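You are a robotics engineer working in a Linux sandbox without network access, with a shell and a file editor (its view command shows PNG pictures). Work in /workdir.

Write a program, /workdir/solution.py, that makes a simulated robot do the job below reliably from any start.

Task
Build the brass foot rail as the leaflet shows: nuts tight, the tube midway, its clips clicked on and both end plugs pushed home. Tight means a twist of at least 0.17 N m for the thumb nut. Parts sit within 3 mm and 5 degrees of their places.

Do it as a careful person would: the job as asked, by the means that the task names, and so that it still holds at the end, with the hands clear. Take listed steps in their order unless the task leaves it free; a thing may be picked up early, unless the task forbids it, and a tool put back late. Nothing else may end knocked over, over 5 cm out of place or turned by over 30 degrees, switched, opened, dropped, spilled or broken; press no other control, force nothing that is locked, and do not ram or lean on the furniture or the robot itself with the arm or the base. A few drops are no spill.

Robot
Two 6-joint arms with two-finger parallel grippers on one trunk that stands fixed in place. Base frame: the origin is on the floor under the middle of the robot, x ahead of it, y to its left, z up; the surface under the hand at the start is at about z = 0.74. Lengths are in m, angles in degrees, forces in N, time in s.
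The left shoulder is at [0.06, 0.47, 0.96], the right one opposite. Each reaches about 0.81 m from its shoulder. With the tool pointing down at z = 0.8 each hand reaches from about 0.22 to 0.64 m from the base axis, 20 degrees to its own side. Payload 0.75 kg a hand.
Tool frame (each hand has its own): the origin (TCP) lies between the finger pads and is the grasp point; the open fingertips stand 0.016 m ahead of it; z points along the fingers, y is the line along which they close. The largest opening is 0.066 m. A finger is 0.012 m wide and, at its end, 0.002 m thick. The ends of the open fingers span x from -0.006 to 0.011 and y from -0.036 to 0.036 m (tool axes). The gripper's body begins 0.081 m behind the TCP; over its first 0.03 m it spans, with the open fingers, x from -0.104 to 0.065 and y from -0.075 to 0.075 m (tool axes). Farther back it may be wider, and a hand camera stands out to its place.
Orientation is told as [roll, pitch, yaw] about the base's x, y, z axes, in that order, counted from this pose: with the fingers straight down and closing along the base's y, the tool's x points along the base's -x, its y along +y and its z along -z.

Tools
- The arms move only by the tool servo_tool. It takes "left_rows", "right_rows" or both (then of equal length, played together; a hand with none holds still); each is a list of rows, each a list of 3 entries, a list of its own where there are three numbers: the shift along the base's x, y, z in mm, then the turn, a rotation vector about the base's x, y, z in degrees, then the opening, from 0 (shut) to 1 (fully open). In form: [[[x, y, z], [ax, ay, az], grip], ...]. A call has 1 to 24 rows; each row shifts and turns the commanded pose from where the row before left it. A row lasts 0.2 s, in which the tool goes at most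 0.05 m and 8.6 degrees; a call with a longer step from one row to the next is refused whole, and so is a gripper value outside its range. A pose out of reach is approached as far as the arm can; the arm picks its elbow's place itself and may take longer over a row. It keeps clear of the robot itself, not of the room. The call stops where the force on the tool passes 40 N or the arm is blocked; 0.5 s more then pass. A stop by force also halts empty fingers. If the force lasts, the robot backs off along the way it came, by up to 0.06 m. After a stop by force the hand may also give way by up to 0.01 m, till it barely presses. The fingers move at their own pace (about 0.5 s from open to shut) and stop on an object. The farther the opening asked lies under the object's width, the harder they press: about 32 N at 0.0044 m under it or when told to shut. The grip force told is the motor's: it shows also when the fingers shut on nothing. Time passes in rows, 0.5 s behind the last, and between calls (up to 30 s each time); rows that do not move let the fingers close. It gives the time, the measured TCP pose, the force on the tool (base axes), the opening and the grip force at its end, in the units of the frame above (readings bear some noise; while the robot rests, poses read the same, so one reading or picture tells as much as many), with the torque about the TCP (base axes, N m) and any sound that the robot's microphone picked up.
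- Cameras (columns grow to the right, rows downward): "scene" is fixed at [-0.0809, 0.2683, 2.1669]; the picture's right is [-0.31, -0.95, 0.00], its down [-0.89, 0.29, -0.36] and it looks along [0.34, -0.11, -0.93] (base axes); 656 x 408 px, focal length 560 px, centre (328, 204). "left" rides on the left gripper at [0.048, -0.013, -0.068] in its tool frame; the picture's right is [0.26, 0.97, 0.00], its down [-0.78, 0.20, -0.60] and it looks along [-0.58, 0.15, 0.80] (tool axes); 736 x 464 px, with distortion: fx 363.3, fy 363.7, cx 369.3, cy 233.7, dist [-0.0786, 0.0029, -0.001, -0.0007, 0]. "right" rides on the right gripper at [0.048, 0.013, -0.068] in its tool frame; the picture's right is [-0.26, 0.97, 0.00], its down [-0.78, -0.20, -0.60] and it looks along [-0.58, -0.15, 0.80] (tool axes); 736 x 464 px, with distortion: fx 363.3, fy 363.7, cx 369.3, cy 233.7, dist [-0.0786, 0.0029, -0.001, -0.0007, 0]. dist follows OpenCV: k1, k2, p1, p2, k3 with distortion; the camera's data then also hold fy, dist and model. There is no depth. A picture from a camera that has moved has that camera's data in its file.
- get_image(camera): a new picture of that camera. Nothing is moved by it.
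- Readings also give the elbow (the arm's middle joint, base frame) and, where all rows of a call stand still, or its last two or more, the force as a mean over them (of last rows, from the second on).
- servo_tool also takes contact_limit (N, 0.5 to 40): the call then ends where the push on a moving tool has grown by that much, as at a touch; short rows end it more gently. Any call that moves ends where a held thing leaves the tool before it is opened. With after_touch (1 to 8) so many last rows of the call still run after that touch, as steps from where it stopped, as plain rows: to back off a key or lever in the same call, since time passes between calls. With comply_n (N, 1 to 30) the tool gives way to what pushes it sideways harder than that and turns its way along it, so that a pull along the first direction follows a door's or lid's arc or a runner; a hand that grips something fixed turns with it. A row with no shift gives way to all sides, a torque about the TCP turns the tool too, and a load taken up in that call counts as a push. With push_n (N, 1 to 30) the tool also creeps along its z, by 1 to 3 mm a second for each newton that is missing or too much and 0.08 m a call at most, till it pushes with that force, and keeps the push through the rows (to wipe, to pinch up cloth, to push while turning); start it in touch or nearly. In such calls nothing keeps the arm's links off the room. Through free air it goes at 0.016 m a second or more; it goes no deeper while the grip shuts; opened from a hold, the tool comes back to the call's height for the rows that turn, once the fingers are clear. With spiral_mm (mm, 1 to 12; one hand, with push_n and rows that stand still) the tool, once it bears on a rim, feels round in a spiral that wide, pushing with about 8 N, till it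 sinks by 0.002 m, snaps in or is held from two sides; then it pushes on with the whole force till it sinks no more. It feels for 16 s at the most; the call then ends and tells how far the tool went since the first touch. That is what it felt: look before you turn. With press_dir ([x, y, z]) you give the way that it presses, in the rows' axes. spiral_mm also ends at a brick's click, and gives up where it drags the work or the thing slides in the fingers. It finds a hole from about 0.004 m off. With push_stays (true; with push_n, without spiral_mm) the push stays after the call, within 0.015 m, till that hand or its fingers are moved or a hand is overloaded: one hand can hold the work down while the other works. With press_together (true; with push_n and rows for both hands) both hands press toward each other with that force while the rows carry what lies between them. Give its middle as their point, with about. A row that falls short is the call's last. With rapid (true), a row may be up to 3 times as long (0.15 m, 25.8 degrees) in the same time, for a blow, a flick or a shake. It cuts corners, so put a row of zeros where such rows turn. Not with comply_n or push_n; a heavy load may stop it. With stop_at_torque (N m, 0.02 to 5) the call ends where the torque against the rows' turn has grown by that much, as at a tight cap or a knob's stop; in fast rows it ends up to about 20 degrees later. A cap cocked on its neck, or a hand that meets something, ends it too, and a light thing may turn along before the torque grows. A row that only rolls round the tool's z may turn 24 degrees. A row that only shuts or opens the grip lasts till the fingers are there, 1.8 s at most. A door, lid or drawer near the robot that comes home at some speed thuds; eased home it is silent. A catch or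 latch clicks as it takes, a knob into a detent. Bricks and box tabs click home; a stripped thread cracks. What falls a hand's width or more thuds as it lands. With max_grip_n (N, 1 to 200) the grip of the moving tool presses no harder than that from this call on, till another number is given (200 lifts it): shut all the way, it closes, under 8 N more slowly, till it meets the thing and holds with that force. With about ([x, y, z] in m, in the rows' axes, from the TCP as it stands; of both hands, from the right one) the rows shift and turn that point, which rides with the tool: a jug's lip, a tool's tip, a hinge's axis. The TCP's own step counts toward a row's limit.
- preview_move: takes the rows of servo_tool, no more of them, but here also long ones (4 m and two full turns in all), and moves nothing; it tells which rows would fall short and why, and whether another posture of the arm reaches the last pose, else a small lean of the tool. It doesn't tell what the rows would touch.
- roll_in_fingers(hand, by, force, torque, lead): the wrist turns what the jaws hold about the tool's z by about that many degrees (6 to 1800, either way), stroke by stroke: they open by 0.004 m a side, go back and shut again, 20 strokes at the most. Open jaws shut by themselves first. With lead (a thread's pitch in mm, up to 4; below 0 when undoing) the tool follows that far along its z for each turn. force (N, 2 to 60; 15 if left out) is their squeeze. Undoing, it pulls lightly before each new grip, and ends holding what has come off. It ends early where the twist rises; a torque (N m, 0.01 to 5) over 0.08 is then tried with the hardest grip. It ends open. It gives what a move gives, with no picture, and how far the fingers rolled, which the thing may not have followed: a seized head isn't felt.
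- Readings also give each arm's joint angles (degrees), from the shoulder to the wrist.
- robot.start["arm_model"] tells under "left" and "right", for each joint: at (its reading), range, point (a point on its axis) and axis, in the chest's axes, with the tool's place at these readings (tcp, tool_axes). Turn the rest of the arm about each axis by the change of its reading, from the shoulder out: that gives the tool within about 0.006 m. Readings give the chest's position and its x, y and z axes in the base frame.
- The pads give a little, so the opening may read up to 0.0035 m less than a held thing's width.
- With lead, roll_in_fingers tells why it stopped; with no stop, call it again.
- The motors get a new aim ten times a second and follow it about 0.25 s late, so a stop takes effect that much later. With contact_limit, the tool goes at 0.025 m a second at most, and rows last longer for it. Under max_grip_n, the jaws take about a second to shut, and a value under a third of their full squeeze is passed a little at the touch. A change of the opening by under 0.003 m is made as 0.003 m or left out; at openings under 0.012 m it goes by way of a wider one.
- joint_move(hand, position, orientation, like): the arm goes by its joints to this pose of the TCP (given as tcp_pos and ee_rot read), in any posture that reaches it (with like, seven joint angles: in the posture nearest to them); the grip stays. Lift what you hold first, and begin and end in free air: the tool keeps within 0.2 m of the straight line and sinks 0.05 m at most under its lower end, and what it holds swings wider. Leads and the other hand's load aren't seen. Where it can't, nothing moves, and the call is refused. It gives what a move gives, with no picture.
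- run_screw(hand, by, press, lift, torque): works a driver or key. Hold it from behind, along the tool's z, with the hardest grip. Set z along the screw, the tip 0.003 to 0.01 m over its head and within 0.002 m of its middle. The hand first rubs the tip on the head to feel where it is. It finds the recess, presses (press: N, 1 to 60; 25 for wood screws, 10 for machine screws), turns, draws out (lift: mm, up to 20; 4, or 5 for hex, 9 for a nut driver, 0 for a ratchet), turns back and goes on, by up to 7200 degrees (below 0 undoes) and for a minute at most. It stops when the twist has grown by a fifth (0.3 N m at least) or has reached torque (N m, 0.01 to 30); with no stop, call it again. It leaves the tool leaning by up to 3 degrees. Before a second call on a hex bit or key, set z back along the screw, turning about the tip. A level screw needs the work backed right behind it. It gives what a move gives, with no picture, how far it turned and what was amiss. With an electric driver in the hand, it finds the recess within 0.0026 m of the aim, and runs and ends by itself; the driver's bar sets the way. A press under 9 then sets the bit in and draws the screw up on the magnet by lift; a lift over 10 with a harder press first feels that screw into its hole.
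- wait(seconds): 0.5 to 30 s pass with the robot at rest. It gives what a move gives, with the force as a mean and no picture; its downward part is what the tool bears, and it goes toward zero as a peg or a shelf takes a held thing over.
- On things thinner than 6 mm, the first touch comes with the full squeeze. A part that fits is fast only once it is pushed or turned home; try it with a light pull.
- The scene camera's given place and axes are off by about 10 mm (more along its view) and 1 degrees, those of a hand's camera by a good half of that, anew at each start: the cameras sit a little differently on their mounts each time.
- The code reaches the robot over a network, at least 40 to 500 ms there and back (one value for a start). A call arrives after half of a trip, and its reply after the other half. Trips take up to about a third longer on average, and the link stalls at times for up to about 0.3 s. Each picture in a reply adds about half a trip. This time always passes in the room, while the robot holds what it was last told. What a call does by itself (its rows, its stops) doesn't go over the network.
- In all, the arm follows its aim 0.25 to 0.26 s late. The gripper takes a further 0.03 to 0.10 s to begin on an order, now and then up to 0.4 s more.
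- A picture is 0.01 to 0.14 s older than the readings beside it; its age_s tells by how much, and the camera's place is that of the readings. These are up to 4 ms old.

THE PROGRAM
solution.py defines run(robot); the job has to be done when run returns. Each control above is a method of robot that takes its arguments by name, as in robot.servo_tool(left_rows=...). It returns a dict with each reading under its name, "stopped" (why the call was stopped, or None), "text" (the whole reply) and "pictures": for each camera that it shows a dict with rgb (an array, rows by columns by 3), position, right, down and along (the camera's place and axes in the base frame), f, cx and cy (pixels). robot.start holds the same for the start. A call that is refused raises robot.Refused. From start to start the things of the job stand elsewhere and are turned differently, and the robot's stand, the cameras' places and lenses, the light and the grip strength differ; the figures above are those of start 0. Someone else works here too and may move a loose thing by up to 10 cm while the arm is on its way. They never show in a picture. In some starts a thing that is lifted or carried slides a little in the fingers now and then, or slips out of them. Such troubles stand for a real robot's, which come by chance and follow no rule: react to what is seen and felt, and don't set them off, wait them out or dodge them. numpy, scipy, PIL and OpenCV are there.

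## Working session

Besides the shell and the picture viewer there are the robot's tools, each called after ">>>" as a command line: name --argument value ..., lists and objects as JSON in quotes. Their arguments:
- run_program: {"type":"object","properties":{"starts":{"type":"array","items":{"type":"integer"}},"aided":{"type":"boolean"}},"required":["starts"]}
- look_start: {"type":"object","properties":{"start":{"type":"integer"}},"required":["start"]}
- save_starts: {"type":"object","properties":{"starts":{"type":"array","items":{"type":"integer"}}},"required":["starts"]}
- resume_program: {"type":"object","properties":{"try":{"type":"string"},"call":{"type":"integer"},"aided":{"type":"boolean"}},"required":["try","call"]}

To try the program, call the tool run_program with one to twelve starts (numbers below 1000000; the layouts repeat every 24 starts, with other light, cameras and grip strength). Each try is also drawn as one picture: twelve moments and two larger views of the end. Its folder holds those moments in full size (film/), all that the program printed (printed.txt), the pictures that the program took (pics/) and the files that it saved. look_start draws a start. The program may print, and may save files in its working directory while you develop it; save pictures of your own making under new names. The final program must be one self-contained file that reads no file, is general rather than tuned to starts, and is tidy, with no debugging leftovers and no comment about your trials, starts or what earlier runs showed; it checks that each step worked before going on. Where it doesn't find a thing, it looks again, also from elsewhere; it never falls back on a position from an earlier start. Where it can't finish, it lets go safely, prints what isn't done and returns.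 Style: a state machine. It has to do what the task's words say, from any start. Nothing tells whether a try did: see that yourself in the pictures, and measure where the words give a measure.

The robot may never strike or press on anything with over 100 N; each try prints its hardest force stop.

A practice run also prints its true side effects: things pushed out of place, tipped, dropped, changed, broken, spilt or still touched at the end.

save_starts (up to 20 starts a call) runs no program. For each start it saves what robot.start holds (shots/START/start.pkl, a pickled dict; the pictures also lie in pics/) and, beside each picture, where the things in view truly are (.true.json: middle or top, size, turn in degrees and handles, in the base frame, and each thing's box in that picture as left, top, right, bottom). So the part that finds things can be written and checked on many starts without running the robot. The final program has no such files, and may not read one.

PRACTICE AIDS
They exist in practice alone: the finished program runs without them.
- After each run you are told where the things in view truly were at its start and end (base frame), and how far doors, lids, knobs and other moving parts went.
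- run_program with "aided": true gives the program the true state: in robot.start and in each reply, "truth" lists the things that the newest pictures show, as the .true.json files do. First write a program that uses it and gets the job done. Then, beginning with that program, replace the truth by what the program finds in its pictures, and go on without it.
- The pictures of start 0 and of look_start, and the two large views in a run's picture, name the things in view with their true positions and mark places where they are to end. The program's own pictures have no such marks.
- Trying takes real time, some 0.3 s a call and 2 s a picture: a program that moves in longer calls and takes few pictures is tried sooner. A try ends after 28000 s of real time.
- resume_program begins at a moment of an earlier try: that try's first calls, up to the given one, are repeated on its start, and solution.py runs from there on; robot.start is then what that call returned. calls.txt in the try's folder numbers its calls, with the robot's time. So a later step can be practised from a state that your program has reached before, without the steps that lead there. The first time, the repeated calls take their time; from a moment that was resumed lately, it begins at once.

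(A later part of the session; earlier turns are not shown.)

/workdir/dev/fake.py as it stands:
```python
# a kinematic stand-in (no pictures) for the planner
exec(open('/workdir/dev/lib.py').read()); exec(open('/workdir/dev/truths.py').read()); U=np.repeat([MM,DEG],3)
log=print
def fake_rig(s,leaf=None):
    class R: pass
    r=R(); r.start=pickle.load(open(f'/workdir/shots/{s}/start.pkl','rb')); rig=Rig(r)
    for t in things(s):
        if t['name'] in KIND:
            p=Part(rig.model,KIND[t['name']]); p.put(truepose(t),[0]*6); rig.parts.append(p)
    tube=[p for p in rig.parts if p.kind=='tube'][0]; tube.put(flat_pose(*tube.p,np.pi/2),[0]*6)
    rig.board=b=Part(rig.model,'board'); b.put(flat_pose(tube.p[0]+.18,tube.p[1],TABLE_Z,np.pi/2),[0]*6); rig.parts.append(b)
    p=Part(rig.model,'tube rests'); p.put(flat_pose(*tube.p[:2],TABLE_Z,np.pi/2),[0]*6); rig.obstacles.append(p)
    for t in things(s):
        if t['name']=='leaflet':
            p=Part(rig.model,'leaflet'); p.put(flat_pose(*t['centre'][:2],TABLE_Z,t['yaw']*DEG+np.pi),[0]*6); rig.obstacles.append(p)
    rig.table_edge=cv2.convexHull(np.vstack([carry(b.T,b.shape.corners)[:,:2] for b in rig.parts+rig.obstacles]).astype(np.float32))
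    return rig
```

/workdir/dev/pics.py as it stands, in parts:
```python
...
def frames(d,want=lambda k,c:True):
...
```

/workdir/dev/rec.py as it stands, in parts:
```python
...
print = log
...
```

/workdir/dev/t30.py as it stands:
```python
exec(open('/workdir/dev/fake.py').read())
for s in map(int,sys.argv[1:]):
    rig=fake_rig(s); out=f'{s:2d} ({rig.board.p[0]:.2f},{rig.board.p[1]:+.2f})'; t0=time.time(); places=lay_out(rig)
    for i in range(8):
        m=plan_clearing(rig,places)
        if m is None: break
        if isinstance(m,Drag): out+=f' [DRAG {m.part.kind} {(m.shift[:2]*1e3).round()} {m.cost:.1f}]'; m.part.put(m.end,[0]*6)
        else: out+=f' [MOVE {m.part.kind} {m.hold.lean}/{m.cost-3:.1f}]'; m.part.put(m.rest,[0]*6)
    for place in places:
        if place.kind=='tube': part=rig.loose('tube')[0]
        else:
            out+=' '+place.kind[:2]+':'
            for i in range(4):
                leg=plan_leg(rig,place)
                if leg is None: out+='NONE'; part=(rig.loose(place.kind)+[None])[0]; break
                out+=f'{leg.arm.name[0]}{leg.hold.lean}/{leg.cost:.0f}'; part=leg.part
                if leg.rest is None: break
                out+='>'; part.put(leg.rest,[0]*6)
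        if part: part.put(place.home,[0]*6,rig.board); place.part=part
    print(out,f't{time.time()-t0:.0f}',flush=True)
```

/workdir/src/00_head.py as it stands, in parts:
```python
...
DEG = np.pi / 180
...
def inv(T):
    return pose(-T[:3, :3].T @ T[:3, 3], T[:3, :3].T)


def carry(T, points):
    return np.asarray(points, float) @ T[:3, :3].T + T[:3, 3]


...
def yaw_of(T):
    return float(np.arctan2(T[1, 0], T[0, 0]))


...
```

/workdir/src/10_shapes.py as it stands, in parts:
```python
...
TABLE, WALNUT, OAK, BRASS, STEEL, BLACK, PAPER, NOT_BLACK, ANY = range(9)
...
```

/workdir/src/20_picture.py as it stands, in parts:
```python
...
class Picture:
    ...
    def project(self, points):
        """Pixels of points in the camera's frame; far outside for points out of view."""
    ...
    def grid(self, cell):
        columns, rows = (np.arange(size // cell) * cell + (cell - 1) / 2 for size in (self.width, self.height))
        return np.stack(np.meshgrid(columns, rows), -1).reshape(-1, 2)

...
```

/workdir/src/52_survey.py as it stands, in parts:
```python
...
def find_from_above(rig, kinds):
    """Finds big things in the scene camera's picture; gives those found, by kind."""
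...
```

```bash
cd /workdir && cat dev/aided.py dev/rec.py dev/build.py dev/e1.py dev/e2.py dev/e3.py dev/e5.py dev/e6.py
```

```text
import time
U = np.repeat([MM, DEG], 3)
KIND={'oak block':'block','rail bracket':'bracket','brass tube':'tube','end plug':'plug','thumb nut':'nut','saddle clip':'clip'}
def truepose(t):
    k=KIND[t['name']]
    return flat_pose(t['centre'][0],t['centre'][1],t['foot_top_z'][0],t['yaw']*DEG+(np.pi/2 if k=='tube' else 0))
def save_state(rig,name):
    import pickle
    r=rig.robot; rig.robot=None; rep=rig.reply; rig.reply={k:v for k,v in rep.items() if k!='pictures'}
    if hasattr(rig.model,'outlines'): del rig.model.outlines
    def enc(o):
        if isinstance(o,Frame): return ('F',[id(f) for f in frames].index(id(o)))
        if isinstance(o,Shape): return ('S',[k for k,s in SHAPES.items() if s is o][0]) if any(s is o for s in SHAPES.values()) else ('O','Shape',enc(o.__dict__))
        if isinstance(o,Model): return ('M',)
        if isinstance(o,(list,tuple)): return ('L',type(o).__name__,[enc(i) for i in o])
        if isinstance(o,dict): return ('D',[(enc(k),enc(v)) for k,v in o.items()])
        if type(o).__name__ in ('Hold','Linkage','Lag'): return ('O',type(o).__name__,enc(o.__dict__))
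        return ('V',o)
    frames=[rig.scene_camera]+rig.parts+rig.obstacles+[f for a in rig.arms for f in [a,a.camera]+a.fingers]
    pickle.dump(dict(x=rig.model.x,P=rig.model.P,frames=[(type(f).__name__,enc(f.__dict__)) for f in frames],rig=enc(rig.__dict__),call=r.n),open(f'state_{name}.pkl','wb'))
    rig.robot=r; log('SAVED',name,'call',r.n)
def load_state(robot,blob):
    import pickle,base64,zlib
    d=pickle.loads(zlib.decompress(base64.b85decode(blob))); M=Model(); M.x,M.P=d['x'],d['P']
    frames=[object.__new__(globals()[n]) for n,_ in d['frames']]
    def dec(e):
        if e[0]=='F': return frames[e[1]]
        if e[0]=='S': return SHAPES[e[1]]
        if e[0]=='M': return M
        if e[0]=='L': return {'list':list,'tuple':tuple}[e[1]](dec(i) for i in e[2])
        if e[0]=='D': return {dec(k):dec(v) for k,v in e[1]}
        if e[0]=='O':
            o=object.__new__(globals()[e[1]]); o.__dict__.update(dec(e[2])); return o
        return e[1]
    for f,(_,e) in zip(frames,d['frames']): f.__dict__.update(dec(e))
    rig=object.__new__(Rig); rig.__dict__.update(dec(d['rig'])); rig.robot=robot; robot.n=d['call']
    for a in rig.arms:
        if not hasattr(a,'lag'): a.lag=Lag(); a.weight=0.0
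    return rig
def calibrate_fingers(rig,arm):
    for w in (.066,.04,.02):
        if w<.066: rig.set_grip(arm,w)
        f=rig.measure(rig.picture(arm),arm.fingers)
    log('mount',arm.name,np.round(f,2),rig.model.x[arm.camera.index]/U)
    rig.set_grip(arm,.066)
def aided_start(robot):
    rig=Rig(robot)
    for a in rig.arms: rig.anchor(a)
    rig.travel({a:pose((.3,a.side*.42,1.0),turn(EY*15*DEG)@TOOL_DOWN) for a in rig.arms})
    TR={tuple(t['centre']):t for t in robot.start['truth']}
    for a in rig.arms:
        calibrate_fingers(rig,a); TR.update({tuple(t['centre']):t for t in robot.truth})
    rig.picture(); TR.update({tuple(t['centre']):t for t in robot.truth})
    for t in TR.values():
        if t['name'] in KIND:
            p=Part(rig.model,KIND[t['name']]); p.put(truepose(t),[.4,.4,.1,.05,.05,0 if p.kind in('nut','plug') else .4]); rig.parts.append(p)
    tube=[p for p in rig.parts if p.kind=='tube'][0]; tube.loosen([0,3,0,0,0,0])
    rig.board=b=Part(rig.model,'board'); b.put(flat_pose(tube.p[0]+.18,tube.p[1],TABLE_Z,np.pi/2),[3,6,.1,.02,.02,.3]); rig.parts.append(b)
    for a in rig.arms:
        for yaw,lean,dy in ((0,10,.16),(-70*a.side,20,.12),(60*a.side,-10,.2)):
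            R=turn(EZ*yaw*DEG)@TOOL_DOWN@turn(EY*lean*DEG); ray=R@unit(a.mount[:3,:3]@[0,-.25,1]); T=pose(b.p+[0,a.side*dy,.02]-ray*.27-R@a.mount[:3,3],R)
            while a.linkage.stretch(T)>.58: T=shifted(T,unit(a.linkage.shoulder-T[:3,3])*.01)
            rig.travel({a:T}); pic=rig.picture(a); f=rig.measure(pic,[b])
            log('cal',a.name,np.round(f,2),rig.model.x[a.index[6:15]]/np.r_[[DEG]*6,[MM]*3],b.p*1e3)
        make_way(rig,a)
    return rig
def near(rig,kind,x,y): return min((p for p in rig.parts if p.kind==kind),key=lambda p:np.hypot(p.p[0]-x,p.p[1]-y))
def truth_of(rig,kind):
    return [(t['centre'],t['yaw'],t.get('tilt'),t['foot_top_z']) for t in rig.robot.truth if KIND.get(t['name'])==kind]


# ---- dev recorder
import pickle as _pk, time as _time, traceback as _tb
_logf = open('log.txt', 'w')
def log(*a):
    with np.printoptions(suppress=True, linewidth=220, precision=2):
        _logf.write(' '.join(str(x) for x in a) + '\n'); _logf.flush()
print = log
class Rec:
    def __init__(s, robot):
        s._r = robot; s.start = robot.start; s.Refused = robot.Refused; s._f = open('rec.pkl', 'wb'); s.n = 0; s.truth = None
        s._put('start', {}, robot.start)
    def _put(s, n, a, r):
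        r = dict(r); s.truth = r.get('truth', s.truth)
        if 'pictures' in r: r['pictures'] = {c: {k: v for k, v in p.items() if k != 'rgb'} for c, p in r['pictures'].items()}
        _pk.dump((n, a, r), s._f); s._f.flush()
    def __getattr__(s, n):
        def f(**a):
            s.n += 1
            try: r = getattr(s._r, n)(**a)
            except s.Refused as e:
                log('REFUSED', n, e); s._put(n, a, {'refused': str(e)}); raise
            s._put(n, a, r); return r
        return f
    def note(s, **a): _pk.dump(('note', a, {}), s._f)
_run = run
def run(robot):
    try: _run(Rec(robot))
    except Exception:
        log(_tb.format_exc()); raise
# build.py final | build.py [state=runs/.../state_x.pkl] exp.py ...
import sys,glob,zlib,base64
parts=[open(f).read() for f in sorted(glob.glob('/workdir/src/*.py'))]
if sys.argv[1:]!=['final']:
    parts.append(open('/workdir/dev/aided.py').read())
    for a in sys.argv[1:]:
        if a.startswith('state='): parts.append('STATE=%r\n'%base64.b85encode(zlib.compress(open(a[6:],'rb').read())))
        else: parts.append(open(a).read())
    parts.append(open('/workdir/dev/rec.py').read())
open('/workdir/solution.py','w').write(''.join(parts))
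def on_studs(rig,part,side,z):
    goal=lambda: rig.board.T@pose((side*.135,0,z))
    room=rig.room(part)
    finish=lambda arm,hold: best_reach(arm,room,part.kind,goal(),hold,hold.width+.012)[0]+hold.cost
    arm=fetch(rig,part,finish)
    planned=best_reach(arm,room,part.kind,goal(),arm.hold,arm.hold.width+.012)[1]
    like=inv(goal())@nearest_likeness(arm,goal(),planned)
    at=lambda h: tool_for(arm,rig.board.T@pose((side*.135,0,h))@like)
    rig.travel({arm:at(.085)}); check_hold(rig,arm,[rig.board])
    rig.glide(arm,at(.066),rest=2); check_hold(rig,arm,[rig.board])
    ok=rig.settle({arm:at(.063)},(.5,.5,1.5),point=part.local[:3,3]); log('settled',ok,gap(goal()@like,part.T)/U,arm.force)
    for h in (.054,.045,z,z):
        rig.glide(arm,at(h),push=-EZ*(2 if h>z else 4),speed=.15,rest=1); log('down',h,gap(goal()@like,part.T)/U,arm.force)
    check_hold(rig,arm,[rig.board]); log(truth_of(rig,part.kind))
    release(rig,arm,goal()@like,[.5,.5,.3,.1,.1,.3],rig.board,arm.hold.width+.012)
    rig.glide(arm,backed(arm.T,.06),rest=2); log('seen',rig.measure(rig.picture(arm),[part,rig.board]),gap(goal()@like,part.T)/U,truth_of(rig,part.kind))
def run(robot):
    rig=load_state(robot,STATE)
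    blocks=sorted([p for p in rig.parts if p.kind=='block'],key=lambda p:p.p[1])
    on_studs(rig,blocks[0],-1,.02); save_state(rig,'b')
    on_studs(rig,blocks[1],1,.02); save_state(rig,'c')
    br=sorted([p for p in rig.parts if p.kind=='bracket'],key=lambda p:-p.p[0])
    on_studs(rig,br[0],-1,.038); save_state(rig,'d')
    on_studs(rig,br[1],1,.038); save_state(rig,'e')
def nut_truth(rig,xy):
    return [(t['centre'],t['yaw'],t['tilt']) for t in rig.robot.truth if t['name']=='thumb nut' and np.hypot(t['centre'][0]-xy[0],t['centre'][1]-xy[1])<.02]
def run(robot):
    rig=load_state(robot,STATE); R=rig.right
    for p in rig.parts:
        if p.parent is rig.board: p.base[2,3]+=.0023; rig.model.x[p.index[2]]=0
    make_way(rig,rig.left)
    T=pose(carry(rig.board.T,(-.135,0,.0427+.033+.0152)),turn(EZ*90*DEG)@TOOL_DOWN); T=shifted(T,-T[:3,0]*.004)
    rig.travel({R:shifted(T,EZ*.04)},grip=0); rig.glide(R,shifted(T,EZ*.004),rest=1)
    for f in (3,10,20,28):
        rig.glide(R,T,push=-EZ*f,rest=2,speed=.2); log('press',f,gap(T,R.T)/U,R.force,rig.reply['text'][-100:])
    rig.picture(R); log(truth_of(rig,'bracket'),truth_of(rig,'block'))
    rig.glide(R,shifted(T,EZ*.05))
    nut=near(rig,'nut',.386,-.043); goal=lambda h: rig.board.T@pose((-.185,0,h))
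    room=rig.room(nut)
    finish=lambda arm,hold: best_reach(arm,room,'nut',goal(.046),hold,.03)[0]+abs(hold.lean)
    arm=fetch(rig,nut,finish)
    planned=best_reach(arm,room,'nut',goal(.046),arm.hold,.03)[1]
    like=inv(goal(.046))@nearest_likeness(arm,goal(.046),planned)
    at=lambda h: tool_for(arm,goal(h)@like)
    br=near(rig,'bracket',.46,-.116)
    rig.travel({arm:at(.085)}); check_hold(rig,arm,[rig.board,br])
    rig.glide(arm,at(.068),rest=2); check_hold(rig,arm,[rig.board,br]); log('local',nut.local[:3,3]/MM,turn_of(nut.local[:3,:3]@TOOL_DOWN)/DEG)
    ok=rig.settle({arm:at(.063)},(.5,.5,1.5),point=nut.local[:3,3]); log('settled',ok,gap(goal(0)@like,nut.T)/U,arm.force)
    save_state(rig,'f')
    for h in (.059,.057,.055):
        rig.glide(arm,at(h),push=-EZ*1,speed=.15,rest=1); log('down',h,gap(goal(0)@like,nut.T)/U,arm.force,rig.reply['text'][-100:])
    rig.picture(arm); log(nut_truth(rig,goal(0)[:2,3]))
    save_state(rig,'g')
    for i in range(3):
        r=rig.take(robot.roll_in_fingers(hand=arm.name,by=360,force=15,lead=1.0)); log(r['text']); log(gap(goal(0)@like,nut.T)/U)
        rig.picture(arm); log(nut_truth(rig,goal(0)[:2,3]))
def nut_truth(rig,xy):
    return [(t['centre'],t['yaw'],t['tilt']) for t in rig.robot.truth if t['name']=='thumb nut' and np.hypot(t['centre'][0]-xy[0],t['centre'][1]-xy[1])<.02]
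def run(robot):
    rig=load_state(robot,STATE); arm=rig.right; nut=arm.held
    seat=rig.board.T@pose((-.185,0,PLATE_Z))
    release(rig,arm,shifted(seat,EZ*.0066),[.2,.2,.5,0,0,0],rig.board,STROKE_OPENING)
    k=plan_stroke(rig,nut,seat); log(k.arm.name,k.hold.lean,k.first/DEG,k.last/DEG)
    P=k.poses(seat,16*DEG); rig.glide(arm,shifted(arm.T,EZ*.02)); rig.travel({arm:shifted(P[0],EZ*.025)}); rig.glide(arm,shifted(P[0],EZ*.002),rest=1)
    def show(tag,T,pic=True):
        if pic: rig.picture(arm)
        log(tag,gap(T,arm.T)/U,'lag',(arm.command-arm.q)[3:]/DEG,'w',arm.width,'F',arm.force,'M',arm.torque,nut_truth(rig,seat[:2,3]) if pic else '',[l for l in rig.reply['text'].split('\n') if l.split(':')[0] in ('sound','stopped','heard')],[x for x in rig.reply if not x.startswith(('left','right','chest','clock','text','stopped','pictures','truth'))])
    for n in range(18):
        h=max(0,.002*(1-n/10)); C=[shifted(T,EZ*h) for T in P]
        rig.settle({arm:C[0]},(1.2,1.2,1.2),point=PAD,tries=3); show('start',C[0],False)
        rig.play({arm:[(arm.command,0)]+rig.line(arm,C[1:],0,-EZ*1,rest=1,pace=17*DEG)},rapid=True); show(f'end {n}',C[-1],n%4==0 or n>11)
        if n==12: save_state(rig,'h')
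        o=STROKE_OPENING/arm.OPENING
        rig.play({arm:[(arm.command_for(arm.joints_for(C[-1])),o)]*2+rig.line(arm,C[-2::-1],o,rest=1,pace=17*DEG)},rapid=True)
def nut_truth(rig,xy):
    return [(t['yaw']) for t in rig.robot.truth if t['name']=='thumb nut' and np.hypot(t['centre'][0]-xy[0],t['centre'][1]-xy[1])<.02]
def run(robot):
    rig=load_state(robot,STATE); arm=rig.right; nut=near(rig,'nut',.46,-.165)
    seat=rig.board.T@pose((-.185,0,PLATE_Z)); k=plan_stroke(rig,nut,seat)
    at=lambda a: seat@pose(R=turn(-EZ*(k.first+a*DEG)))@k.hold.tool
    def show(tag,T,pic=True):
        if pic: rig.picture(arm)
        log(tag,gap(T,arm.T)[[0,1,2,5]]/U[[0,1,2,5]],'lag',(arm.command-arm.q)[5:]/DEG,'w',arm.width,'M',arm.torque[2],nut_truth(rig,seat[:2,3]) if pic else '',rig.reply['stopped'],rig.reply['right_grasp_force'])
    def back(a):
        o=STROKE_OPENING/arm.OPENING; now=[x for x in range(0,166)]; cur=min(now,key=lambda x:norm(gap(at(x),arm.T)[3:]))
        rig.play({arm:[(arm.command,o)]*2+rig.line(arm,[at(x) for x in np.linspace(cur,a,8)[1:]],o,rest=1,pace=17*DEG)},rapid=True); rig.settle({arm:at(a)},(1,1,1),point=PAD,tries=3); rig.set_grip(arm,0)
    back(20)
    for a in list(range(26,140,6)):
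        rig.glide(arm,at(a),rest=1); show(a,at(a),a%12==2 or 60<a<120)
    for lim,sp in ((.15,.5),(.2,.25),(.25,.25),(.3,.25),(.2,.5)):
        back(60); st=rig.play({arm:rig.line(arm,[at(a) for a in range(65,101,5)],rest=1)},sp,stop_at_torque=lim); show(f'lim {lim}',at(60))
def say(rig): return [l for l in rig.reply['text'].split('\n') if not l.startswith(('left','right','chest','clock'))]
def lag(a): return (a.q-a.command-a.lag.expected(a.linkage.weight_moments(a.q),0))[:5]/DEG
def tube_grasps(rig,tube,seat):
    room=rig.room(tube); out={}
    for arm in rig.arms:
        best=np.inf,None
        for roll in range(0,51,10):
            for lean in (0,10,20,30):
                R=turn(-EY*roll*DEG)@turn(EZ*-arm.side*90*DEG)@TOOL_DOWN@turn(-EY*lean*DEG)
                Ts=[pose(carry(B,(0,0,.019))+EY*arm.side*.188-R@[.0032,0,.005],R) for B in (tube.T,seat)]
                c=sum(strain(arm,T)+strain(arm,shifted(T,EZ*.035)) for T in Ts)+(roll/45)**2+(lean/30)**2
                if c<best[0]: c+=crowding(room,Ts,.056)
                if c<best[0]: best=c,Ts[0],roll,lean
        out[arm]=best[1]; log(arm.name,best[0],best[2:])
    return out
def run(robot):
    rig=load_state(robot,STATE); L,R=rig.arms
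    for p in rig.parts:
        if p.parent is rig.board: p.base[2,3]+=.0023; rig.model.x[p.index[2]]=0
    tube=near(rig,'tube',0,0); seat=lambda: rig.board.T@pose((0,0,BRACKET_Z+.052-.019))
    brs=[near(rig,'bracket',.46,a.side*.135) for a in rig.arms]
    G=tube_grasps(rig,tube,seat()); rel={a:inv(tube.T)@G[a] for a in G}
    rig.travel({a:backed(G[a],.06) for a in G},grip=1.0)
    for a in G: log('see',rig.measure(rig.picture(a),[tube]),tube.p/MM)
    log(truth_of(rig,'tube'))
    G={a:tube.T@rel[a] for a in G}
    rig.glide_all({a:backed(G[a],.03) for a in G},grip=.9); log(rig.settle({a:backed(G[a],.03) for a in G},(1.5,1.5,2.5),tries=3))
    rig.glide_all(G); log('at',[gap(G[a],a.T)/U for a in G]); log(rig.settle(G,(1,1,1.2),tries=3))
    rig.set_grip(rig.arms,0); log('w',L.width,R.width,[gap(G[a],a.T)/U for a in G])
    G={a:a.T for a in G}; P0=tube.T
    up=lambda d: {a:shifted(G[a],d) for a in G}
    rig.glide_all(up(EZ*.03),pushes={a:0*EZ for a in G}); log('lift',[(gap(G[a],a.T)/U,lag(a),a.force) for a in G],say(rig))
    rig.glide_all(up(EZ*.02),pushes={a:0*EZ for a in G}); log('down',[(gap(G[a],a.T)/U,lag(a),a.force) for a in G])
    for a in G:
        J=a.give(a.q,EZ)-a.give(a.q); a.weight=max(0,-float(((a.q-a.command_for(a.q)*0-a.command)-a.lag.expected(a.linkage.weight_moments(a.q),np.array([0,1,0,0,0,0])))[1]/J[1])); log('weight',a.weight)
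    d=seat()[:3,3]-P0[:3,3]
    rig.glide_all(up(EZ*(d[2]+.035))); log('up',[gap(G[a],a.T)/U for a in G],d/MM)
    rig.glide_all(up(d+EZ*.03),rest=2); log('over',[gap(up(d+EZ*.03)[a],a.T)/U for a in G])
    went=np.mean([a.p-G[a][:3,3] for a in G],0); tube.put(shifted(P0,went),[2,2,2,.4,0,.4])
    for a,b in zip(rig.arms,brs): log('see',rig.measure(rig.picture(a),[tube,b,rig.board]),gap(seat(),tube.T)/U,truth_of(rig,'tube'))
    fix=lambda a: carry(seat(),(a.side*.188,0,.019))-carry(tube.T,(a.side*.188*np.sign(tube.T[1,0]),0,.019))
    G={a:shifted(a.T,fix(a)) for a in G}
    rig.glide_all(up(EZ*.012)); log(rig.settle(up(EZ*.012),(1,.8,2),tries=4,turn_slack=2),[gap(G[a],a.T)/U for a in G])
    for a in G: a.weight/=2
    rig.glide_all(G,pushes={a:-EZ for a in G},speed=.2); log('in',[(gap(G[a],a.T)/U,a.force) for a in G],say(rig))
    for a in G: a.weight=0
    rig.set_grip(rig.arms,.056); rig.glide_all({a:backed(a.T,.05) for a in G},rest=2)
    tube.put(inv(rig.board.T)@seat(),[2,.5,1,.0,.1,.1],rig.board)
    for a,b in zip(rig.arms,brs): log('see',rig.measure(rig.picture(a),[tube,b,rig.board]),gap(seat(),tube.T)/U,truth_of(rig,'tube'))
    log(truth_of(rig,'bracket'),rig.board.p); log([a.lag.x.T/DEG for a in G])
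    save_state(rig,'t')
```

```bash
cd /workdir && cat dev/e8.py dev/e9.py dev/e14.py; (python3 dev/t30.py 2 4 6 & python3 dev/t30.py 10 19 23; wait)
```

```text
def say(rig): return [l for l in rig.reply['text'].split('\n') if l and not l.startswith(('left','right','chest','clock'))]
def clip_on(rig,clip,br,tag):
    tube=near(rig,'tube',0,0)
    goal=lambda h: br.T@pose((0,0,.052-.0097+h))
    room=rig.room(clip,tube,br)
    finish=lambda arm,hold: best_reach(arm,room,'clip',goal(0),hold)[0]+hold.cost+(2 if hold.width>.03 else 0)
    arm=fetch(rig,clip,finish)
    planned=best_reach(arm,room,'clip',goal(0),arm.hold)[1]
    like=inv(goal(0))@nearest_likeness(arm,goal(0),planned)
    at=lambda h: tool_for(arm,goal(h)@like)
    err=lambda: gap(goal(0)@like,clip.T)/U
    rig.travel({arm:at(.045)}); check_hold(rig,arm,[br,tube,rig.board])
    rig.glide(arm,at(.02),rest=2); check_hold(rig,arm,[br,tube,rig.board]); log('local',clip.local[:3,3]/MM,turn_of(clip.local[:3,:3]@TOOL_DOWN)/DEG,truth_of(rig,'clip'))
    ok=rig.settle({arm:at(.013)},(.7,.7,1.5),point=clip.local[:3,3]); log('settled',ok,err(),arm.force)
    for h,f in ((.006,0),(0.001,1)):
        rig.glide(arm,at(h),push=-EZ*f,speed=.15,rest=2); log('down',h,f,err(),arm.force,arm.width,say(rig))
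    release(rig,arm,goal(0.001)@like,[.5,.5,1,1,1,1],rig.board)
    T=arm.T; rig.glide(arm,backed(T,.03),rest=2); log('seen',rig.measure(rig.picture(arm),[clip,br,tube]),err(),truth_of(rig,'clip'))
    top=carry(clip.T,(0,0,.0343)); P=pose(top-T[:3,:3]@[.004,0,.0152],T[:3,:3])
    rig.set_grip(arm,0); rig.glide(arm,shifted(P,EZ*.005)); log(gap(P,arm.T)/U)
    for f in (1,6,10,14,18,22):
        rig.glide(arm,P,push=-EZ*f,speed=.15,rest=2); log('press',f,gap(P,arm.T)/U,arm.force,say(rig),rig.reply.get('heard'))
        if say(rig): break
    rig.glide(arm,shifted(P,EZ*.04),grip=1,rest=2); log('seen',rig.measure(rig.picture(arm),[clip,br,tube]),err(),truth_of(rig,'clip'))
def plug_in(rig,plug,side):
    tube=near(rig,'tube',0,0); out=tube.T[:3,0]*np.sign(tube.T[1,0])*side
    def goal(d):
        out=tube.T[:3,0]*np.sign(tube.T[1,0])*side
        return pose(carry(tube.T,(0,0,.019))+out*(.22-.0267+d),np.c_[EX,np.cross(out,EX),out])
    room=rig.room(plug,tube)
    finish=lambda arm,hold: best_reach(arm,room,'plug',goal(0),hold,rise=0.03)[0]+hold.cost
    arm=fetch(rig,plug,finish)
    planned=best_reach(arm,room,'plug',goal(0),arm.hold,rise=0.03)[1]; log('planned',planned,arm.joints_for(planned)/DEG)
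    like=inv(goal(0))@nearest_likeness(arm,goal(0),planned)
    at=lambda d: tool_for(arm,goal(d)@like)
    err=lambda: gap(goal(0)@like,plug.T)/U
    br=near(rig,'bracket',.46,side*.135)
    check_hold(rig,arm)
    rig.travel({arm:at(.06)}); check_hold(rig,arm,[tube,br]); log(err(),truth_of(rig,'plug'),truth_of(rig,'tube'))
    rig.glide(arm,at(.038),rest=2); check_hold(rig,arm,[tube,br]);  log(err(),truth_of(rig,'plug'),plug.p)
    ok=rig.settle({arm:at(.031)},(.8,1.5,.8),point=plug.local[:3,3]); log('settled',ok,err(),arm.force)
    save_state(rig,'x')
    for d,f in ((.022,0),(.014,0),(.006,0),(0,0),(0,2),(0,4),(0,6),(0,8),(0,10),(0,13),(0,16)):
        rig.glide(arm,at(d),push=-out*f,speed=.15,rest=2); log('in',d,f,err(),arm.force,(arm.command-arm.q)/DEG,say(rig))
        if f in (2,8,16) or say(rig) or err()[1]*side<-4: rig.picture(arm); log(truth_of(rig,'plug'),truth_of(rig,'tube'))
        if err()[1]*side<-4: break
    rig.glide(arm,arm.T,push=0*EZ); log(err())
    release(rig,arm,goal(0)@like,[.5,2,.5,1,1,1],rig.board); rig.glide(arm,backed(arm.T,.04),rest=2); rig.picture(arm); log(truth_of(rig,'plug'),truth_of(rig,'tube'))
def run(robot):
    rig=load_state(robot,STATE); L,R=rig.arms
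    clip_on(rig,near(rig,'clip',.449,.285),near(rig,'bracket',.46,-.115),'u'); save_state(rig,'w')
    plug_in(rig,near(rig,'plug',.315,-.42),-1); save_state(rig,'y')
def say(rig): return rig.reply.get('heard'),rig.reply['stopped']
def socket(tube,side,d):
    out=tube.T[:3,0]*np.sign(tube.T[1,0])*side
    return pose(carry(tube.T,(0,0,.019))+out*(.22-.0267+d),np.c_[unit(np.cross(np.cross(out,EX),out)),unit(np.cross(out,EX)),out])
def plug_in(rig,plug,side):
    tube=near(rig,'tube',0,0); goal=lambda d: socket(tube,side,d); out=goal(0)[:3,2]
    room=rig.room(plug,tube)
    finish=lambda arm,hold: best_reach(arm,room,'plug',goal(0),hold,rise=0.03)[0]+hold.cost
    arm=fetch(rig,plug,finish)
    planned=best_reach(arm,room,'plug',goal(0),arm.hold,rise=0.03)[1]; log('planned',arm.joints_for(planned)/DEG)
    like=inv(goal(0))@nearest_likeness(arm,goal(0),planned)
    at=lambda d: tool_for(arm,goal(d)@like)
    err=lambda: gap(goal(0)@like,plug.T)/U
    br=near(rig,'bracket',.46,side*.135)
    rig.travel({arm:at(.06)}); check_hold(rig,arm,[tube,br]); log(err(),truth_of(rig,'plug'),truth_of(rig,'tube'),tube.p/MM)
    rig.glide(arm,at(.038),rest=2); check_hold(rig,arm,[tube,br]);  log(err(),truth_of(rig,'plug'),tube.p/MM)
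    ok=rig.settle({arm:at(.031)},(.8,1.5,.8),point=plug.local[:3,3]); log('settled',ok,err(),arm.force)
    for d,f in ((.018,0),(.005,0)):
        rig.glide(arm,at(d),push=-out*f,speed=.15,rest=2); log('in',d,f,err(),arm.force,say(rig))
    release(rig,arm,goal(.0062)@like,[1,2,1,2,2,2],rig.board); rig.glide(arm,backed(arm.T,.04),rest=2); rig.picture(arm); log(truth_of(rig,'plug'),truth_of(rig,'tube'))
def run(robot):
    rig=load_state(robot,STATE); L,R=rig.arms; tube=near(rig,'tube',0,0); pr=near(rig,'plug',.46,-.2); pl=near(rig,'plug',.499,-.29)
    tube.put(inv(rig.board.T)@shifted(tube.T,EY*.0095),[1,.2,.2,0,.05,.05],rig.board); pr.put(inv(rig.board.T)@socket(tube,-1,.0062),[1,1,1,2,2,2],rig.board)
    plug_in(rig,pl,1); save_state(rig,'z')
    room=rig.room(tube,pl,pr); P={}
    for a,p in ((L,pl),(R,pr)):
        o=[(best_reach(a,room,'plug',socket(tube,a.side,.0062),h,.001,rise=.02),h) for h in [Hold((0,0,45),EY,0,l,abs(l)/20,6.2) for l in (0,8,-8,16,-16,24,-24)]]
        (c,T),h=min(o,key=lambda o:o[0][0]+o[1].cost); P[a]=T; log(a.name,c,h.lean,a.joints_for(T)/DEG)
    out={a:socket(tube,a.side,0)[:3,2] for a in P}; rel={a:inv(socket(tube,a.side,0))@P[a] for a in P}
    rig.travel({a:shifted(P[a],out[a]*.035) for a in P},grip=0)
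    tube.loosen([2,0,0,0,0,0])
    for a,p in ((L,pl),(R,pr)):
        p.loosen([2,0,0,0,0,0]); log('see',rig.measure(rig.picture(a),[p,tube,near(rig,'bracket',.46,a.side*.135),near(rig,'clip',.46,a.side*.135)]),tube.p/MM,gap(socket(tube,a.side,0),p.T)[:3]/MM,truth_of(rig,'plug'),truth_of(rig,'tube'))
    P={a:socket(tube,a.side,0)@rel[a] for a in P}
    rig.glide_all({a:shifted(P[a],out[a]*.004) for a in P}); log(rig.settle({a:shifted(P[a],out[a]*.004) for a in P},(1,1.5,1),tries=3),[gap(P[a],a.T)/U for a in P])
    n=0
    for f in (1,3,6,9,12,15,18,21,24,27):
        rig.glide_all(P,pushes={a:-out[a]*f for a in P},speed=.25,rest=2); log('press',f,[gap(P[a],a.T)/U for a in P],L.force,R.force,say(rig))
        n+=bool(rig.reply.get('heard'))
        if rig.reply['stopped'] or max(norm(gap(P[a],a.T)[:3]) for a in P)>.016 or n>=2: break
    rig.picture(L); log(truth_of(rig,'plug'),truth_of(rig,'tube')); rig.picture(R); log(truth_of(rig,'plug'),truth_of(rig,'tube'))
    rig.glide_all({a:a.T for a in P},pushes={a:0*EZ for a in P},speed=.25); log([gap(P[a],a.T)/U for a in P])
    rig.glide_all({a:shifted(P[a],out[a]*.03) for a in P},rest=2)
    tube.loosen([4,0,0,0,0,0])
    for a,p in ((L,pl),(R,pr)):
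        p.put(inv(tube.T)@socket(tube,a.side,0),[2,.1,.1,.1,.1,.1],tube); log('see',rig.measure(rig.picture(a),[p,tube,near(rig,'bracket',.46,a.side*.135),near(rig,'clip',.46,a.side*.135)]),tube.p/MM,gap(socket(tube,a.side,0),p.T)[:3]/MM,truth_of(rig,'plug'),truth_of(rig,'tube'))
    save_state(rig,'p')
def say(rig): return rig.reply.get('heard'),rig.reply['stopped']
def socket(tube,side,d):
    out=tube.T[:3,0]*np.sign(tube.T[1,0])*side
    return pose(carry(tube.T,(0,0,.019))+out*(.22-.0267+d),np.c_[unit(np.cross(np.cross(out,EX),out)),unit(np.cross(out,EX)),out])
def ys(rig): return [t['centre'][1] for t in rig.robot.truth if 'plug' in t['name'] or 'tube' in t['name']]
def seams(rig,tube):
    G={}
    for a in rig.arms:
        R=TOOL_DOWN@turn(EY*10*DEG); ray=R@unit(a.mount[:3,:3]@[0,-.1,1]); p=carry(socket(tube,a.side,0),(0,0,.0267))
        G[a]=pose(p-ray*.135-R@a.mount[:3,3],R)
    rig.travel(G,grip=1.0)
    for a in G: rig.picture(a); log(ys(rig))
def pull(rig,tube,who):
    L,R=rig.arms; plugs=[p for p in rig.parts if p.kind=='plug']
    room=rig.room(tube,*plugs); P={a:best_reach(a,room,'plug',socket(tube,a.side,0),Hold((0,0,36 if a is who else 12),EY,38,0),rise=.02)[1] for a in rig.arms}
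    out={a:socket(tube,a.side,0)[:3,2] for a in P}
    rig.travel({a:shifted(P[a],out[a]*(.03 if a is who else .05)) for a in P},grip=.85)
    rig.glide_all(P); log(rig.settle(P,(1,1,1),tries=3)); rig.set_grip(rig.arms,0); log('pull',who.name,'w',L.width,R.width,[gap(P[a],a.T)[:3]/MM for a in P])
    P={a:a.T for a in P}
    for f in (4,8,0):
        rig.glide_all(P,pushes={a:out[a]*f for a in P},speed=.25,rest=3); d=sum(gap(P[a],a.T)[:3]@out[a] for a in P)/MM
        log('f',f,'apart %.2f'%d,L.force,R.force,say(rig))
        if d>2: rig.picture(who); log(ys(rig)); rig.glide_all(P,pushes={a:-out[a]*3 for a in P},speed=.25,rest=3); break
    rig.set_grip(rig.arms,.056); rig.glide_all({a:shifted(P[a],out[a]*(.03 if a is who else .05)) for a in P})
def tips(rig,tube):
    plugs=[p for p in rig.parts if p.kind=='plug']; room=rig.room(tube,*plugs)
    P={a:best_reach(a,room,'plug',socket(tube,a.side,0),Hold((0,0,45),EY,0,0,0,8.3),.001,rise=.02)[1] for a in rig.arms}
    out={a:socket(tube,a.side,0)[:3,2] for a in P}
    rig.travel({a:shifted(P[a],out[a]*.02) for a in P},grip=0)
    rig.glide_all({a:shifted(P[a],out[a]*.005) for a in P}); rig.settle({a:shifted(P[a],out[a]*.005) for a in P},(1,1.5,1),tries=3)
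    rig.glide_all(P,pushes={a:-out[a]*3 for a in P},speed=.25,rest=2); log('touch',[gap(P[a],a.T)[:3]/MM for a in P])
    return P,out
def run(robot):
    rig=load_state(robot,STATE); L,R=rig.arms; tube=near(rig,'tube',0,0)
    tube.base=shifted(tube.base,EX*-.0006)
    for a in rig.arms: rig.anchor(a)
    P,out=tips(rig,tube); y0=np.mean([a.p[1] for a in P]); want=rig.board.p[1]-tube.p[1]; log('want',want)
    extra=0
    for i in range(5):
        rig.glide_all({a:shifted(P[a],EY*(want+extra)) for a in P},pushes={a:-out[a]*4 for a in P},speed=.15,rest=2)
        miss=want-(np.mean([a.p[1] for a in P])-y0); log('shift',miss/MM,[gap(P[a],a.T)[:3]/MM for a in P],L.force,R.force)
        if abs(miss)<.0006: break
        extra+=miss
    P={a:a.T for a in P}
    for f in (6,10,14,18,22,25):
        rig.glide_all(P,pushes={a:-out[a]*f for a in P},speed=.25,rest=3); log('press',f,[gap(P[a],a.T)[:3]/MM for a in P],L.force,R.force,say(rig))
    rig.picture(L); log(ys(rig))
    rig.glide_all(P,pushes={a:0*EZ for a in P},speed=.25)
    rig.glide_all({a:shifted(a.T,out[a]*.03) for a in P},pushes={a:0*EZ for a in P}); log([gap(P[a],a.T)/U for a in P])
    for a in P: rig.anchor(a)
    rig.picture(R); y=[t['centre'][1] for t in rig.robot.truth if 'tube' in t['name']]; log(ys(rig))
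    if y: tube.base=shifted(tube.base,EX*(y[0]-tube.p[1]))
    pull(rig,tube,R); pull(rig,tube,L)
10 (0.61,-0.03) [MOVE plug 33/1.1] bl:NONE bl:l40/5 br:r-24/1 br:NONE nu:r-12/0 nu:r33/2 nu:l40/4 nu:l-24/1 cl:l-33/5>r33/2 cl:l46/4 pl:r-12/1 pl:r0/4>l-12/1 t22
 2 (0.51,+0.07) [MOVE plug 33/1.1] bl:l40/5 bl:l0/1 br:r-12/1 br:r-40/5>l-12/1 nu:r-12/0 nu:l-24/1 nu:l0/0 nu:NONE cl:l-12/4>r-24/1 cl:l-12/3 pl:r24/1 pl:r0/3>l0/0 t24
19 (0.61,-0.03) [MOVE plug 51/3.6] bl:NONE bl:l0/8>l40/5 br:r-24/1 br:r33/5>l-33/1 nu:r-33/3 nu:r-40/4 nu:l40/5 nu:l24/1 cl:l0/5>r33/2 cl:l24/4 pl:r12/1 pl:r0/4>l-12/1 t20
 4 (0.56,+0.02) [MOVE nut -33/3.7] bl:l24/10>r40/6 bl:l12/1 br:r12/1 br:NONE nu:r-12/0 nu:r33/2 nu:l24/1 nu:NONE cl:r-24/3 cl:l12/1 pl:r-12/0 pl:l46/6 t26
23 (0.51,+0.07) [DRAG nut [ 15. -37.] 6.7] [MOVE nut 33/3.5] bl:l40/5 bl:l-24/2 br:r-12/1 br:r12/3>l0/0 nu:r-12/0 nu:l-24/1 nu:l0/0 nu:r-12/3>l-12/0 cl:l0/4>r-24/1 cl:l12/1 pl:r12/1 pl:r-12/3>l0/0 t29
 6 (0.56,+0.02) bl:l33/9>r12/3 bl:l12/1 br:r12/1 br:r33/4>l-12/0 nu:r-12/0 nu:r24/2 nu:l-24/1 nu:NONE cl:l0/4>r-24/1 cl:l-12/3 pl:r-12/1 pl:r-24/4>l-12/0 t22
```

```bash
cd /workdir && cat dev/pics.py dev/t28.py dev/lib.py dev/e15.py; ls runs | tail -14; ls runs/028_start34/pics | head -40
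```

```text
exec(open('/workdir/dev/lib.py').read())
class Still:
    """replays the pictures of a run: for rig,arm,picture in frames(dir)"""
    def __init__(s,d): s.R=[e for e in loadrec(d) if e[0]!='note']; st=dict(s.R[0][2]); s.start=st; s.next=None
    def get_image(s,camera): return {'pictures':{camera:withrgb(s.next)}}
def frames(d,want=lambda k,c:True):
    rb=Still(d); rig=Rig(rb); k=0; rig.truth={}
    for n,a,r in rb.R:
        for t in r.get('truth',()): rig.truth[tuple(t['centre'])]=t
    for n,a,r in rb.R[1:]:
        if n=='get_image':
            c=a['camera']; rb.next=r['pictures'][c]; arm=None if c=='scene' else getattr(rig,c)
            if want(k,c): yield rig,k,arm,rig.picture(arm)
            k+=1
        elif 'refused' not in r: rig.take(r)
exec(open('/workdir/dev/pics.py').read())
U=np.repeat([MM,DEG],3); V='-v' in sys.argv
def log(*a):
    if V: print(*a)
def report(rig):
    T=[t for t in rig.truth.values() if t['name'] in KIND]; tb=[t for t in T if t['name']=='brass tube'][0]
    out=f'board {(rig.board.p[:2]-np.array(tb["centre"][:2])-[.18,0])*1e3} {yaw_of(rig.board.T)/DEG:.1f} |'; used=set(); E=[]
    for t in T:
        P=[p for p in rig.parts if p.kind==KIND[t['name']] and norm(p.p[:2]-t['centre'][:2])<.03]
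        if not P: out+=f' MISSING {t["name"]} {t["centre"]}'; continue
        p=min(P,key=lambda p:norm(p.p[:2]-t['centre'][:2])); used.add(p); dy=(yaw_of(p.T)-yaw_of(truepose(t))+np.pi/2)%np.pi-np.pi/2
        E.append(np.r_[(p.p[:2]-t['centre'][:2])*1e3,0 if p.kind in ROUND else dy/DEG])
    E=np.array(E); out+=f' mean {E.mean(0)} max {np.abs(E-E.mean(0)).max(0)}'
    for p in rig.loose():
        if p not in used: out+=f' EXTRA {p.kind} {p.p} {p.merit:.2f}'
    for p in rig.obstacles:
        t=[t for t in rig.truth.values() if t['name']=='leaflet']
        if t: out+=f' leaflet {(p.p[:2]-t[0]["centre"][:2])*1e3}'
    return out
for s in [a for a in sys.argv[1:] if a[0]!='-']:
    t0=time.time(); rb=Still(f'runs/028_start{s}'); rig=Rig(rb); rig.truth={}; P=[]
    for n,a,r in rb.R:
        for t in r.get('truth',()): rig.truth[tuple(t['centre'])]=t
        if n=='get_image': P.append((last,a['camera'],r['pictures'][a['camera']]))
        elif 'refused' not in r: last=r
    rests=[(k,lying(k,rise=.012*(k=='tube'))) for k in KIT]
    def pic(k):
        r,c,rb.next=P[k]; rig.take(r); return rig.picture(getattr(rig,c))
    for k in (5,6):
        p=pic(k); a=p.camera.parent; log('fingers',a.name,np.round(list(rig.measure(p,a.fingers).values()),2),rig.model.x[a.camera.index]/U)
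    rb.next=P[0][2]; find_fixtures(rig)
    for k in (9,10,15,16,13,14,11,12,5,6,7,8):
        p=pic(k); log(k,p.camera.parent.name); observe(rig,p,rests)
    print(s,report(rig),round(time.time()-t0))
import glob,pickle,sys,time
for _f in sorted(glob.glob('/workdir/src/*.py')): exec(compile(open(_f).read(),_f,'exec'))
np.set_printoptions(suppress=True,linewidth=200,precision=2)
def campose(d): return pose(d['position'],Rotation.from_matrix(np.c_[d['right'],d['down'],d['along']]).as_matrix())
def draw(pic,outlines,sc=2,crop=None,rot=True):
    im=cv2.resize(pic.rgb[:,:,::-1].astype(np.uint8),None,fx=sc,fy=sc,interpolation=cv2.INTER_CUBIC)
    P=[]
    for o in outlines:
        if o.picture is not pic: continue
        px=o.now(); P.append(px)
        tr=getattr(o,'trust',o.weight)/o.weight
        for p,t in zip(px,tr):
            c=(0,255,0) if t>.5 else (0,0,255)
            cv2.circle(im,tuple(np.round(((p+.5)*sc-.5)*16).astype(int)),int(16*(.6 if sc<3 else 1)),c,-1,cv2.LINE_AA,4)
    if crop and P:
        P=np.vstack(P); c=((P.min(0)+P.max(0))/2*sc).astype(int)
        x=int(np.clip(c[0]-crop[0]//2,0,im.shape[1]-crop[0])); y=int(np.clip(c[1]-crop[1]//2,0,im.shape[0]-crop[1]))
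        im=im[y:y+crop[1],x:x+crop[0]]
    return cv2.rotate(im,cv2.ROTATE_180) if rot else im
def grid(ims,cols,f='/workdir/v/a.png'):
    ims=list(ims)
    while len(ims)%cols: ims.append(np.zeros_like(ims[0]))
    cv2.imwrite(f,np.vstack([np.hstack(ims[i:i+cols]) for i in range(0,len(ims),cols)]))
def colours(pic):
    g=np.stack(np.meshgrid(np.arange(4,pic.width,12),np.arange(4,pic.height,12)),-1).reshape(-1,2)
    T=pic.camera.T; d,s,_=cast([],T[:3,3],pic.rays(g)@T[:3,:3].T); pic.sort_colours(g[s==TABLE])
KIND={'oak block':'block','rail bracket':'bracket','brass tube':'tube','end plug':'plug','thumb nut':'nut','saddle clip':'clip'}
def truepose(t):
    k=KIND[t['name']]
    return flat_pose(t['centre'][0],t['centre'][1],t['foot_top_z'][0],t['yaw']*DEG+(np.pi/2 if k=='tube' else 0))

def toolpose(r,h): return pose(r[h+'_tcp_pos'],Rotation.from_euler('xyz',r[h+'_ee_rot'],degrees=True).as_matrix()@TOOL_DOWN)
def loadrec(d):
    out=[]; f=open(d+'/rec.pkl','rb')
    while True:
        try: out.append(pickle.load(f))
        except (EOFError,pickle.UnpicklingError): return out
def withrgb(d,n,c,p):
    import os
    return {**p,'rgb':cv2.imread(f'{d}/pics/{n:03d}_{c}.png')[:,:,::-1]}
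def loadrec(d):
    import os
    out=[]; f=open(d+'/rec.pkl','rb'); files={c:sorted(glob.glob(f'{d}/pics/*_{c}.png'),key=lambda s:int(os.path.basename(s).split('_')[0])) for c in ('left','right','scene')}; k={c:0 for c in files}
    while True:
        try: e=pickle.load(f)
        except (EOFError,pickle.UnpicklingError): return out
        for c,p in e[2].get('pictures',{}).items():
            p['file']=files[c][k[c]] if k[c]<len(files[c]) else None; k[c]+=1
        out.append(e)
def withrgb(p): return {**p,'rgb':cv2.imread(p['file'])[:,:,::-1]}
def view_of(arm, target, distance, swing=0.0):
    bearing = np.arctan2(*(target - arm.linkage.shoulder)[1::-1]) + swing
    options = []
    for lean in range(20, -41, -10):
        R = turn(EZ * bearing) @ TOOL_DOWN @ turn(EY * lean * DEG)
        T = pose(target - R @ (unit(arm.mount[:3, :3] @ [0, -0.25, 1]) * distance + arm.mount[:3, 3]), R)
        options.append((strain(arm, T) + ((lean - 20) / 40) ** 2, T))
    return min(options, key=lambda option: option[0])
VIEWS=((.36,.42,.35,0),(.55,.38,.35,40),(.52,.14,.35,0),(.30,.14,.35,-20),(.52,.2,.28,75),(.5,.25,.28,-50))
def run(robot):
    rig=Rig(robot)
    for a in rig.arms: rig.anchor(a)
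    for i,(x,y,d,s) in enumerate(VIEWS):
        V={a:view_of(a,np.array([x,a.side*y,TABLE_Z]),d,a.side*s*DEG) for a in rig.arms}
        log(i,[(round(c,2),T[:3,3]) for c,T in V.values()])
        log(rig.travel({a:V[a][1] for a in V}))
        if i==0:
            rig.picture()
            for w in (.04,.02,.066):
                rig.set_grip(rig.arms,w)
                if w<.06:
                    for a in rig.arms: rig.picture(a)
        for a in rig.arms: rig.picture(a)
026_start9
027_start9
028_start24
028_start25
028_start28
028_start31
028_start34
028_start35
028_start36
028_start37
028_start42
028_start43
028_start46
028_start47
000_left.json
000_left.png
000_right.json
000_right.png
000_scene.json
000_scene.png
005_scene.json
005_scene.png
007_left.json
007_left.png
008_right.json
008_right.png
010_left.json
010_left.png
012_right.json
012_right.png
014_left.json
014_left.png
015_right.json
015_right.png
018_left.json
018_left.png
019_right.json
019_right.png
021_left.json
021_left.png
022_right.json
022_right.png
025_left.json
025_left.png
026_right.json
026_right.png
029_left.json
029_left.png
030_right.json
030_right.png
033_left.json
033_left.png
034_right.json
034_right.png
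```

```bash
cd /workdir && cat > dev/t32.py <<'EOF'
exec(open('/workdir/dev/pics.py').read())
ims=[]
for s in sys.argv[1:]:
    for rig,k,arm,p in frames(f'runs/028_start{s}',lambda k,c:c=='scene'):
        a=p.rgb[:,:,::-1].astype(np.uint8); m=cv2.cvtColor(p.material[TABLE],cv2.COLOR_GRAY2BGR)
        ims+= [cv2.resize(i,None,fx=.6,fy=.6,interpolation=cv2.INTER_AREA) for i in (a,m)]
grid(ims,4)
EOF
python3 dev/t32.py 34 43 28 42
```

```text
(no output)
```

View /workdir/v/a.png

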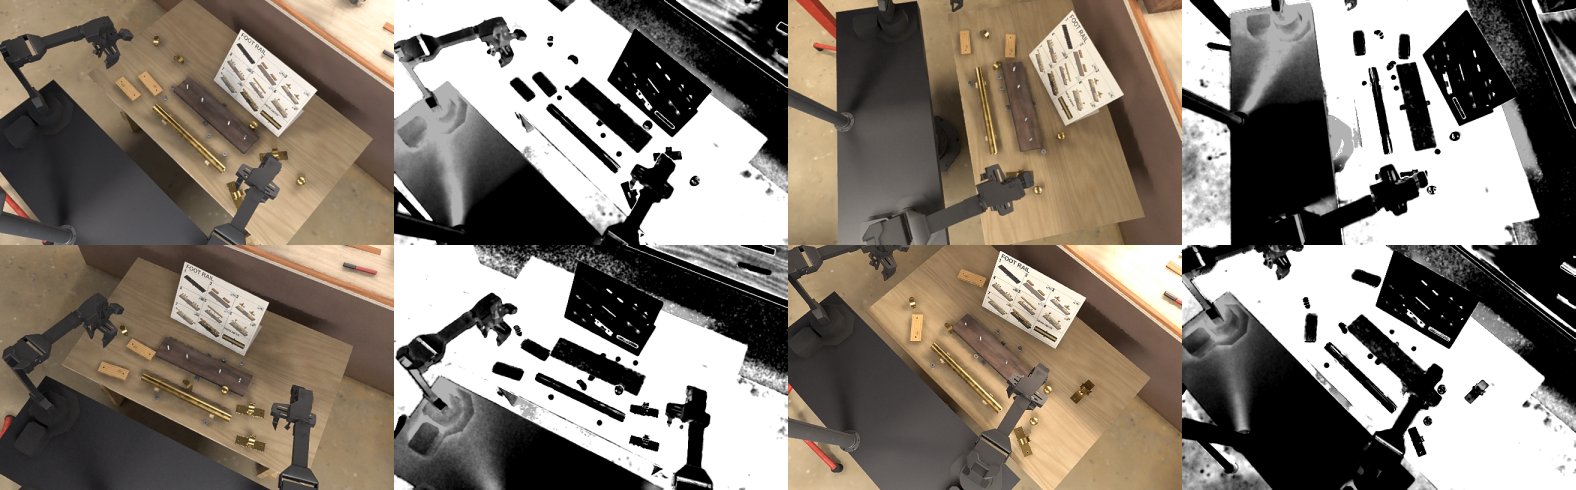

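```bash
cd /workdir && cat > dev/t33.py <<'EOF'
exec(open('/workdir/dev/pics.py').read())
log=lambda *a:0
ims=[]
for s in sys.argv[1:]:
    for rig,k,arm,p in frames(f'runs/028_start{s}',lambda k,c:c=='scene'):
        rig.picture=lambda a=None,p=p:p
        find_from_above(rig,['board','tube']); B=rig.board.p; print(s,B,yaw_of(rig.board.T)/DEG)
        xs,ys=np.arange(.45,-.45,-.003),np.arange(.8,-.8,-.003)
        G=np.stack([*np.meshgrid(xs,ys,indexing='ij'),np.zeros((len(xs),len(ys)))],-1)+B
        px=p.project(carry(inv(p.camera.T),G.reshape(-1,3))).reshape(len(xs),len(ys),2).astype(np.float32)
        im=cv2.remap(p.rgb[:,:,::-1].astype(np.uint8),px,None,cv2.INTER_LINEAR).copy()
        f=lambda x,y:(int((.8-y)/.003),int((.45-x)/.003))
        cv2.rectangle(im,f(-.28,.5),f(.15,-.5),(0,255,0),1); ims.append(im)
grid(ims,3)
EOF
python3 dev/t33.py 34 35 25 42 37 31
```

```text
34 [ 0.61 -0.03  0.74] 89.44075215974095
35 [0.52 0.12 0.74] 89.96113182878783
25 [ 0.52 -0.13  0.74] 90.32895427049539
42 [ 0.51 -0.14  0.74] 89.42123296647912
37 [0.57 0.07 0.74] 88.99300653682374
31 [ 0.58 -0.05  0.74] 89.97023562207536
```

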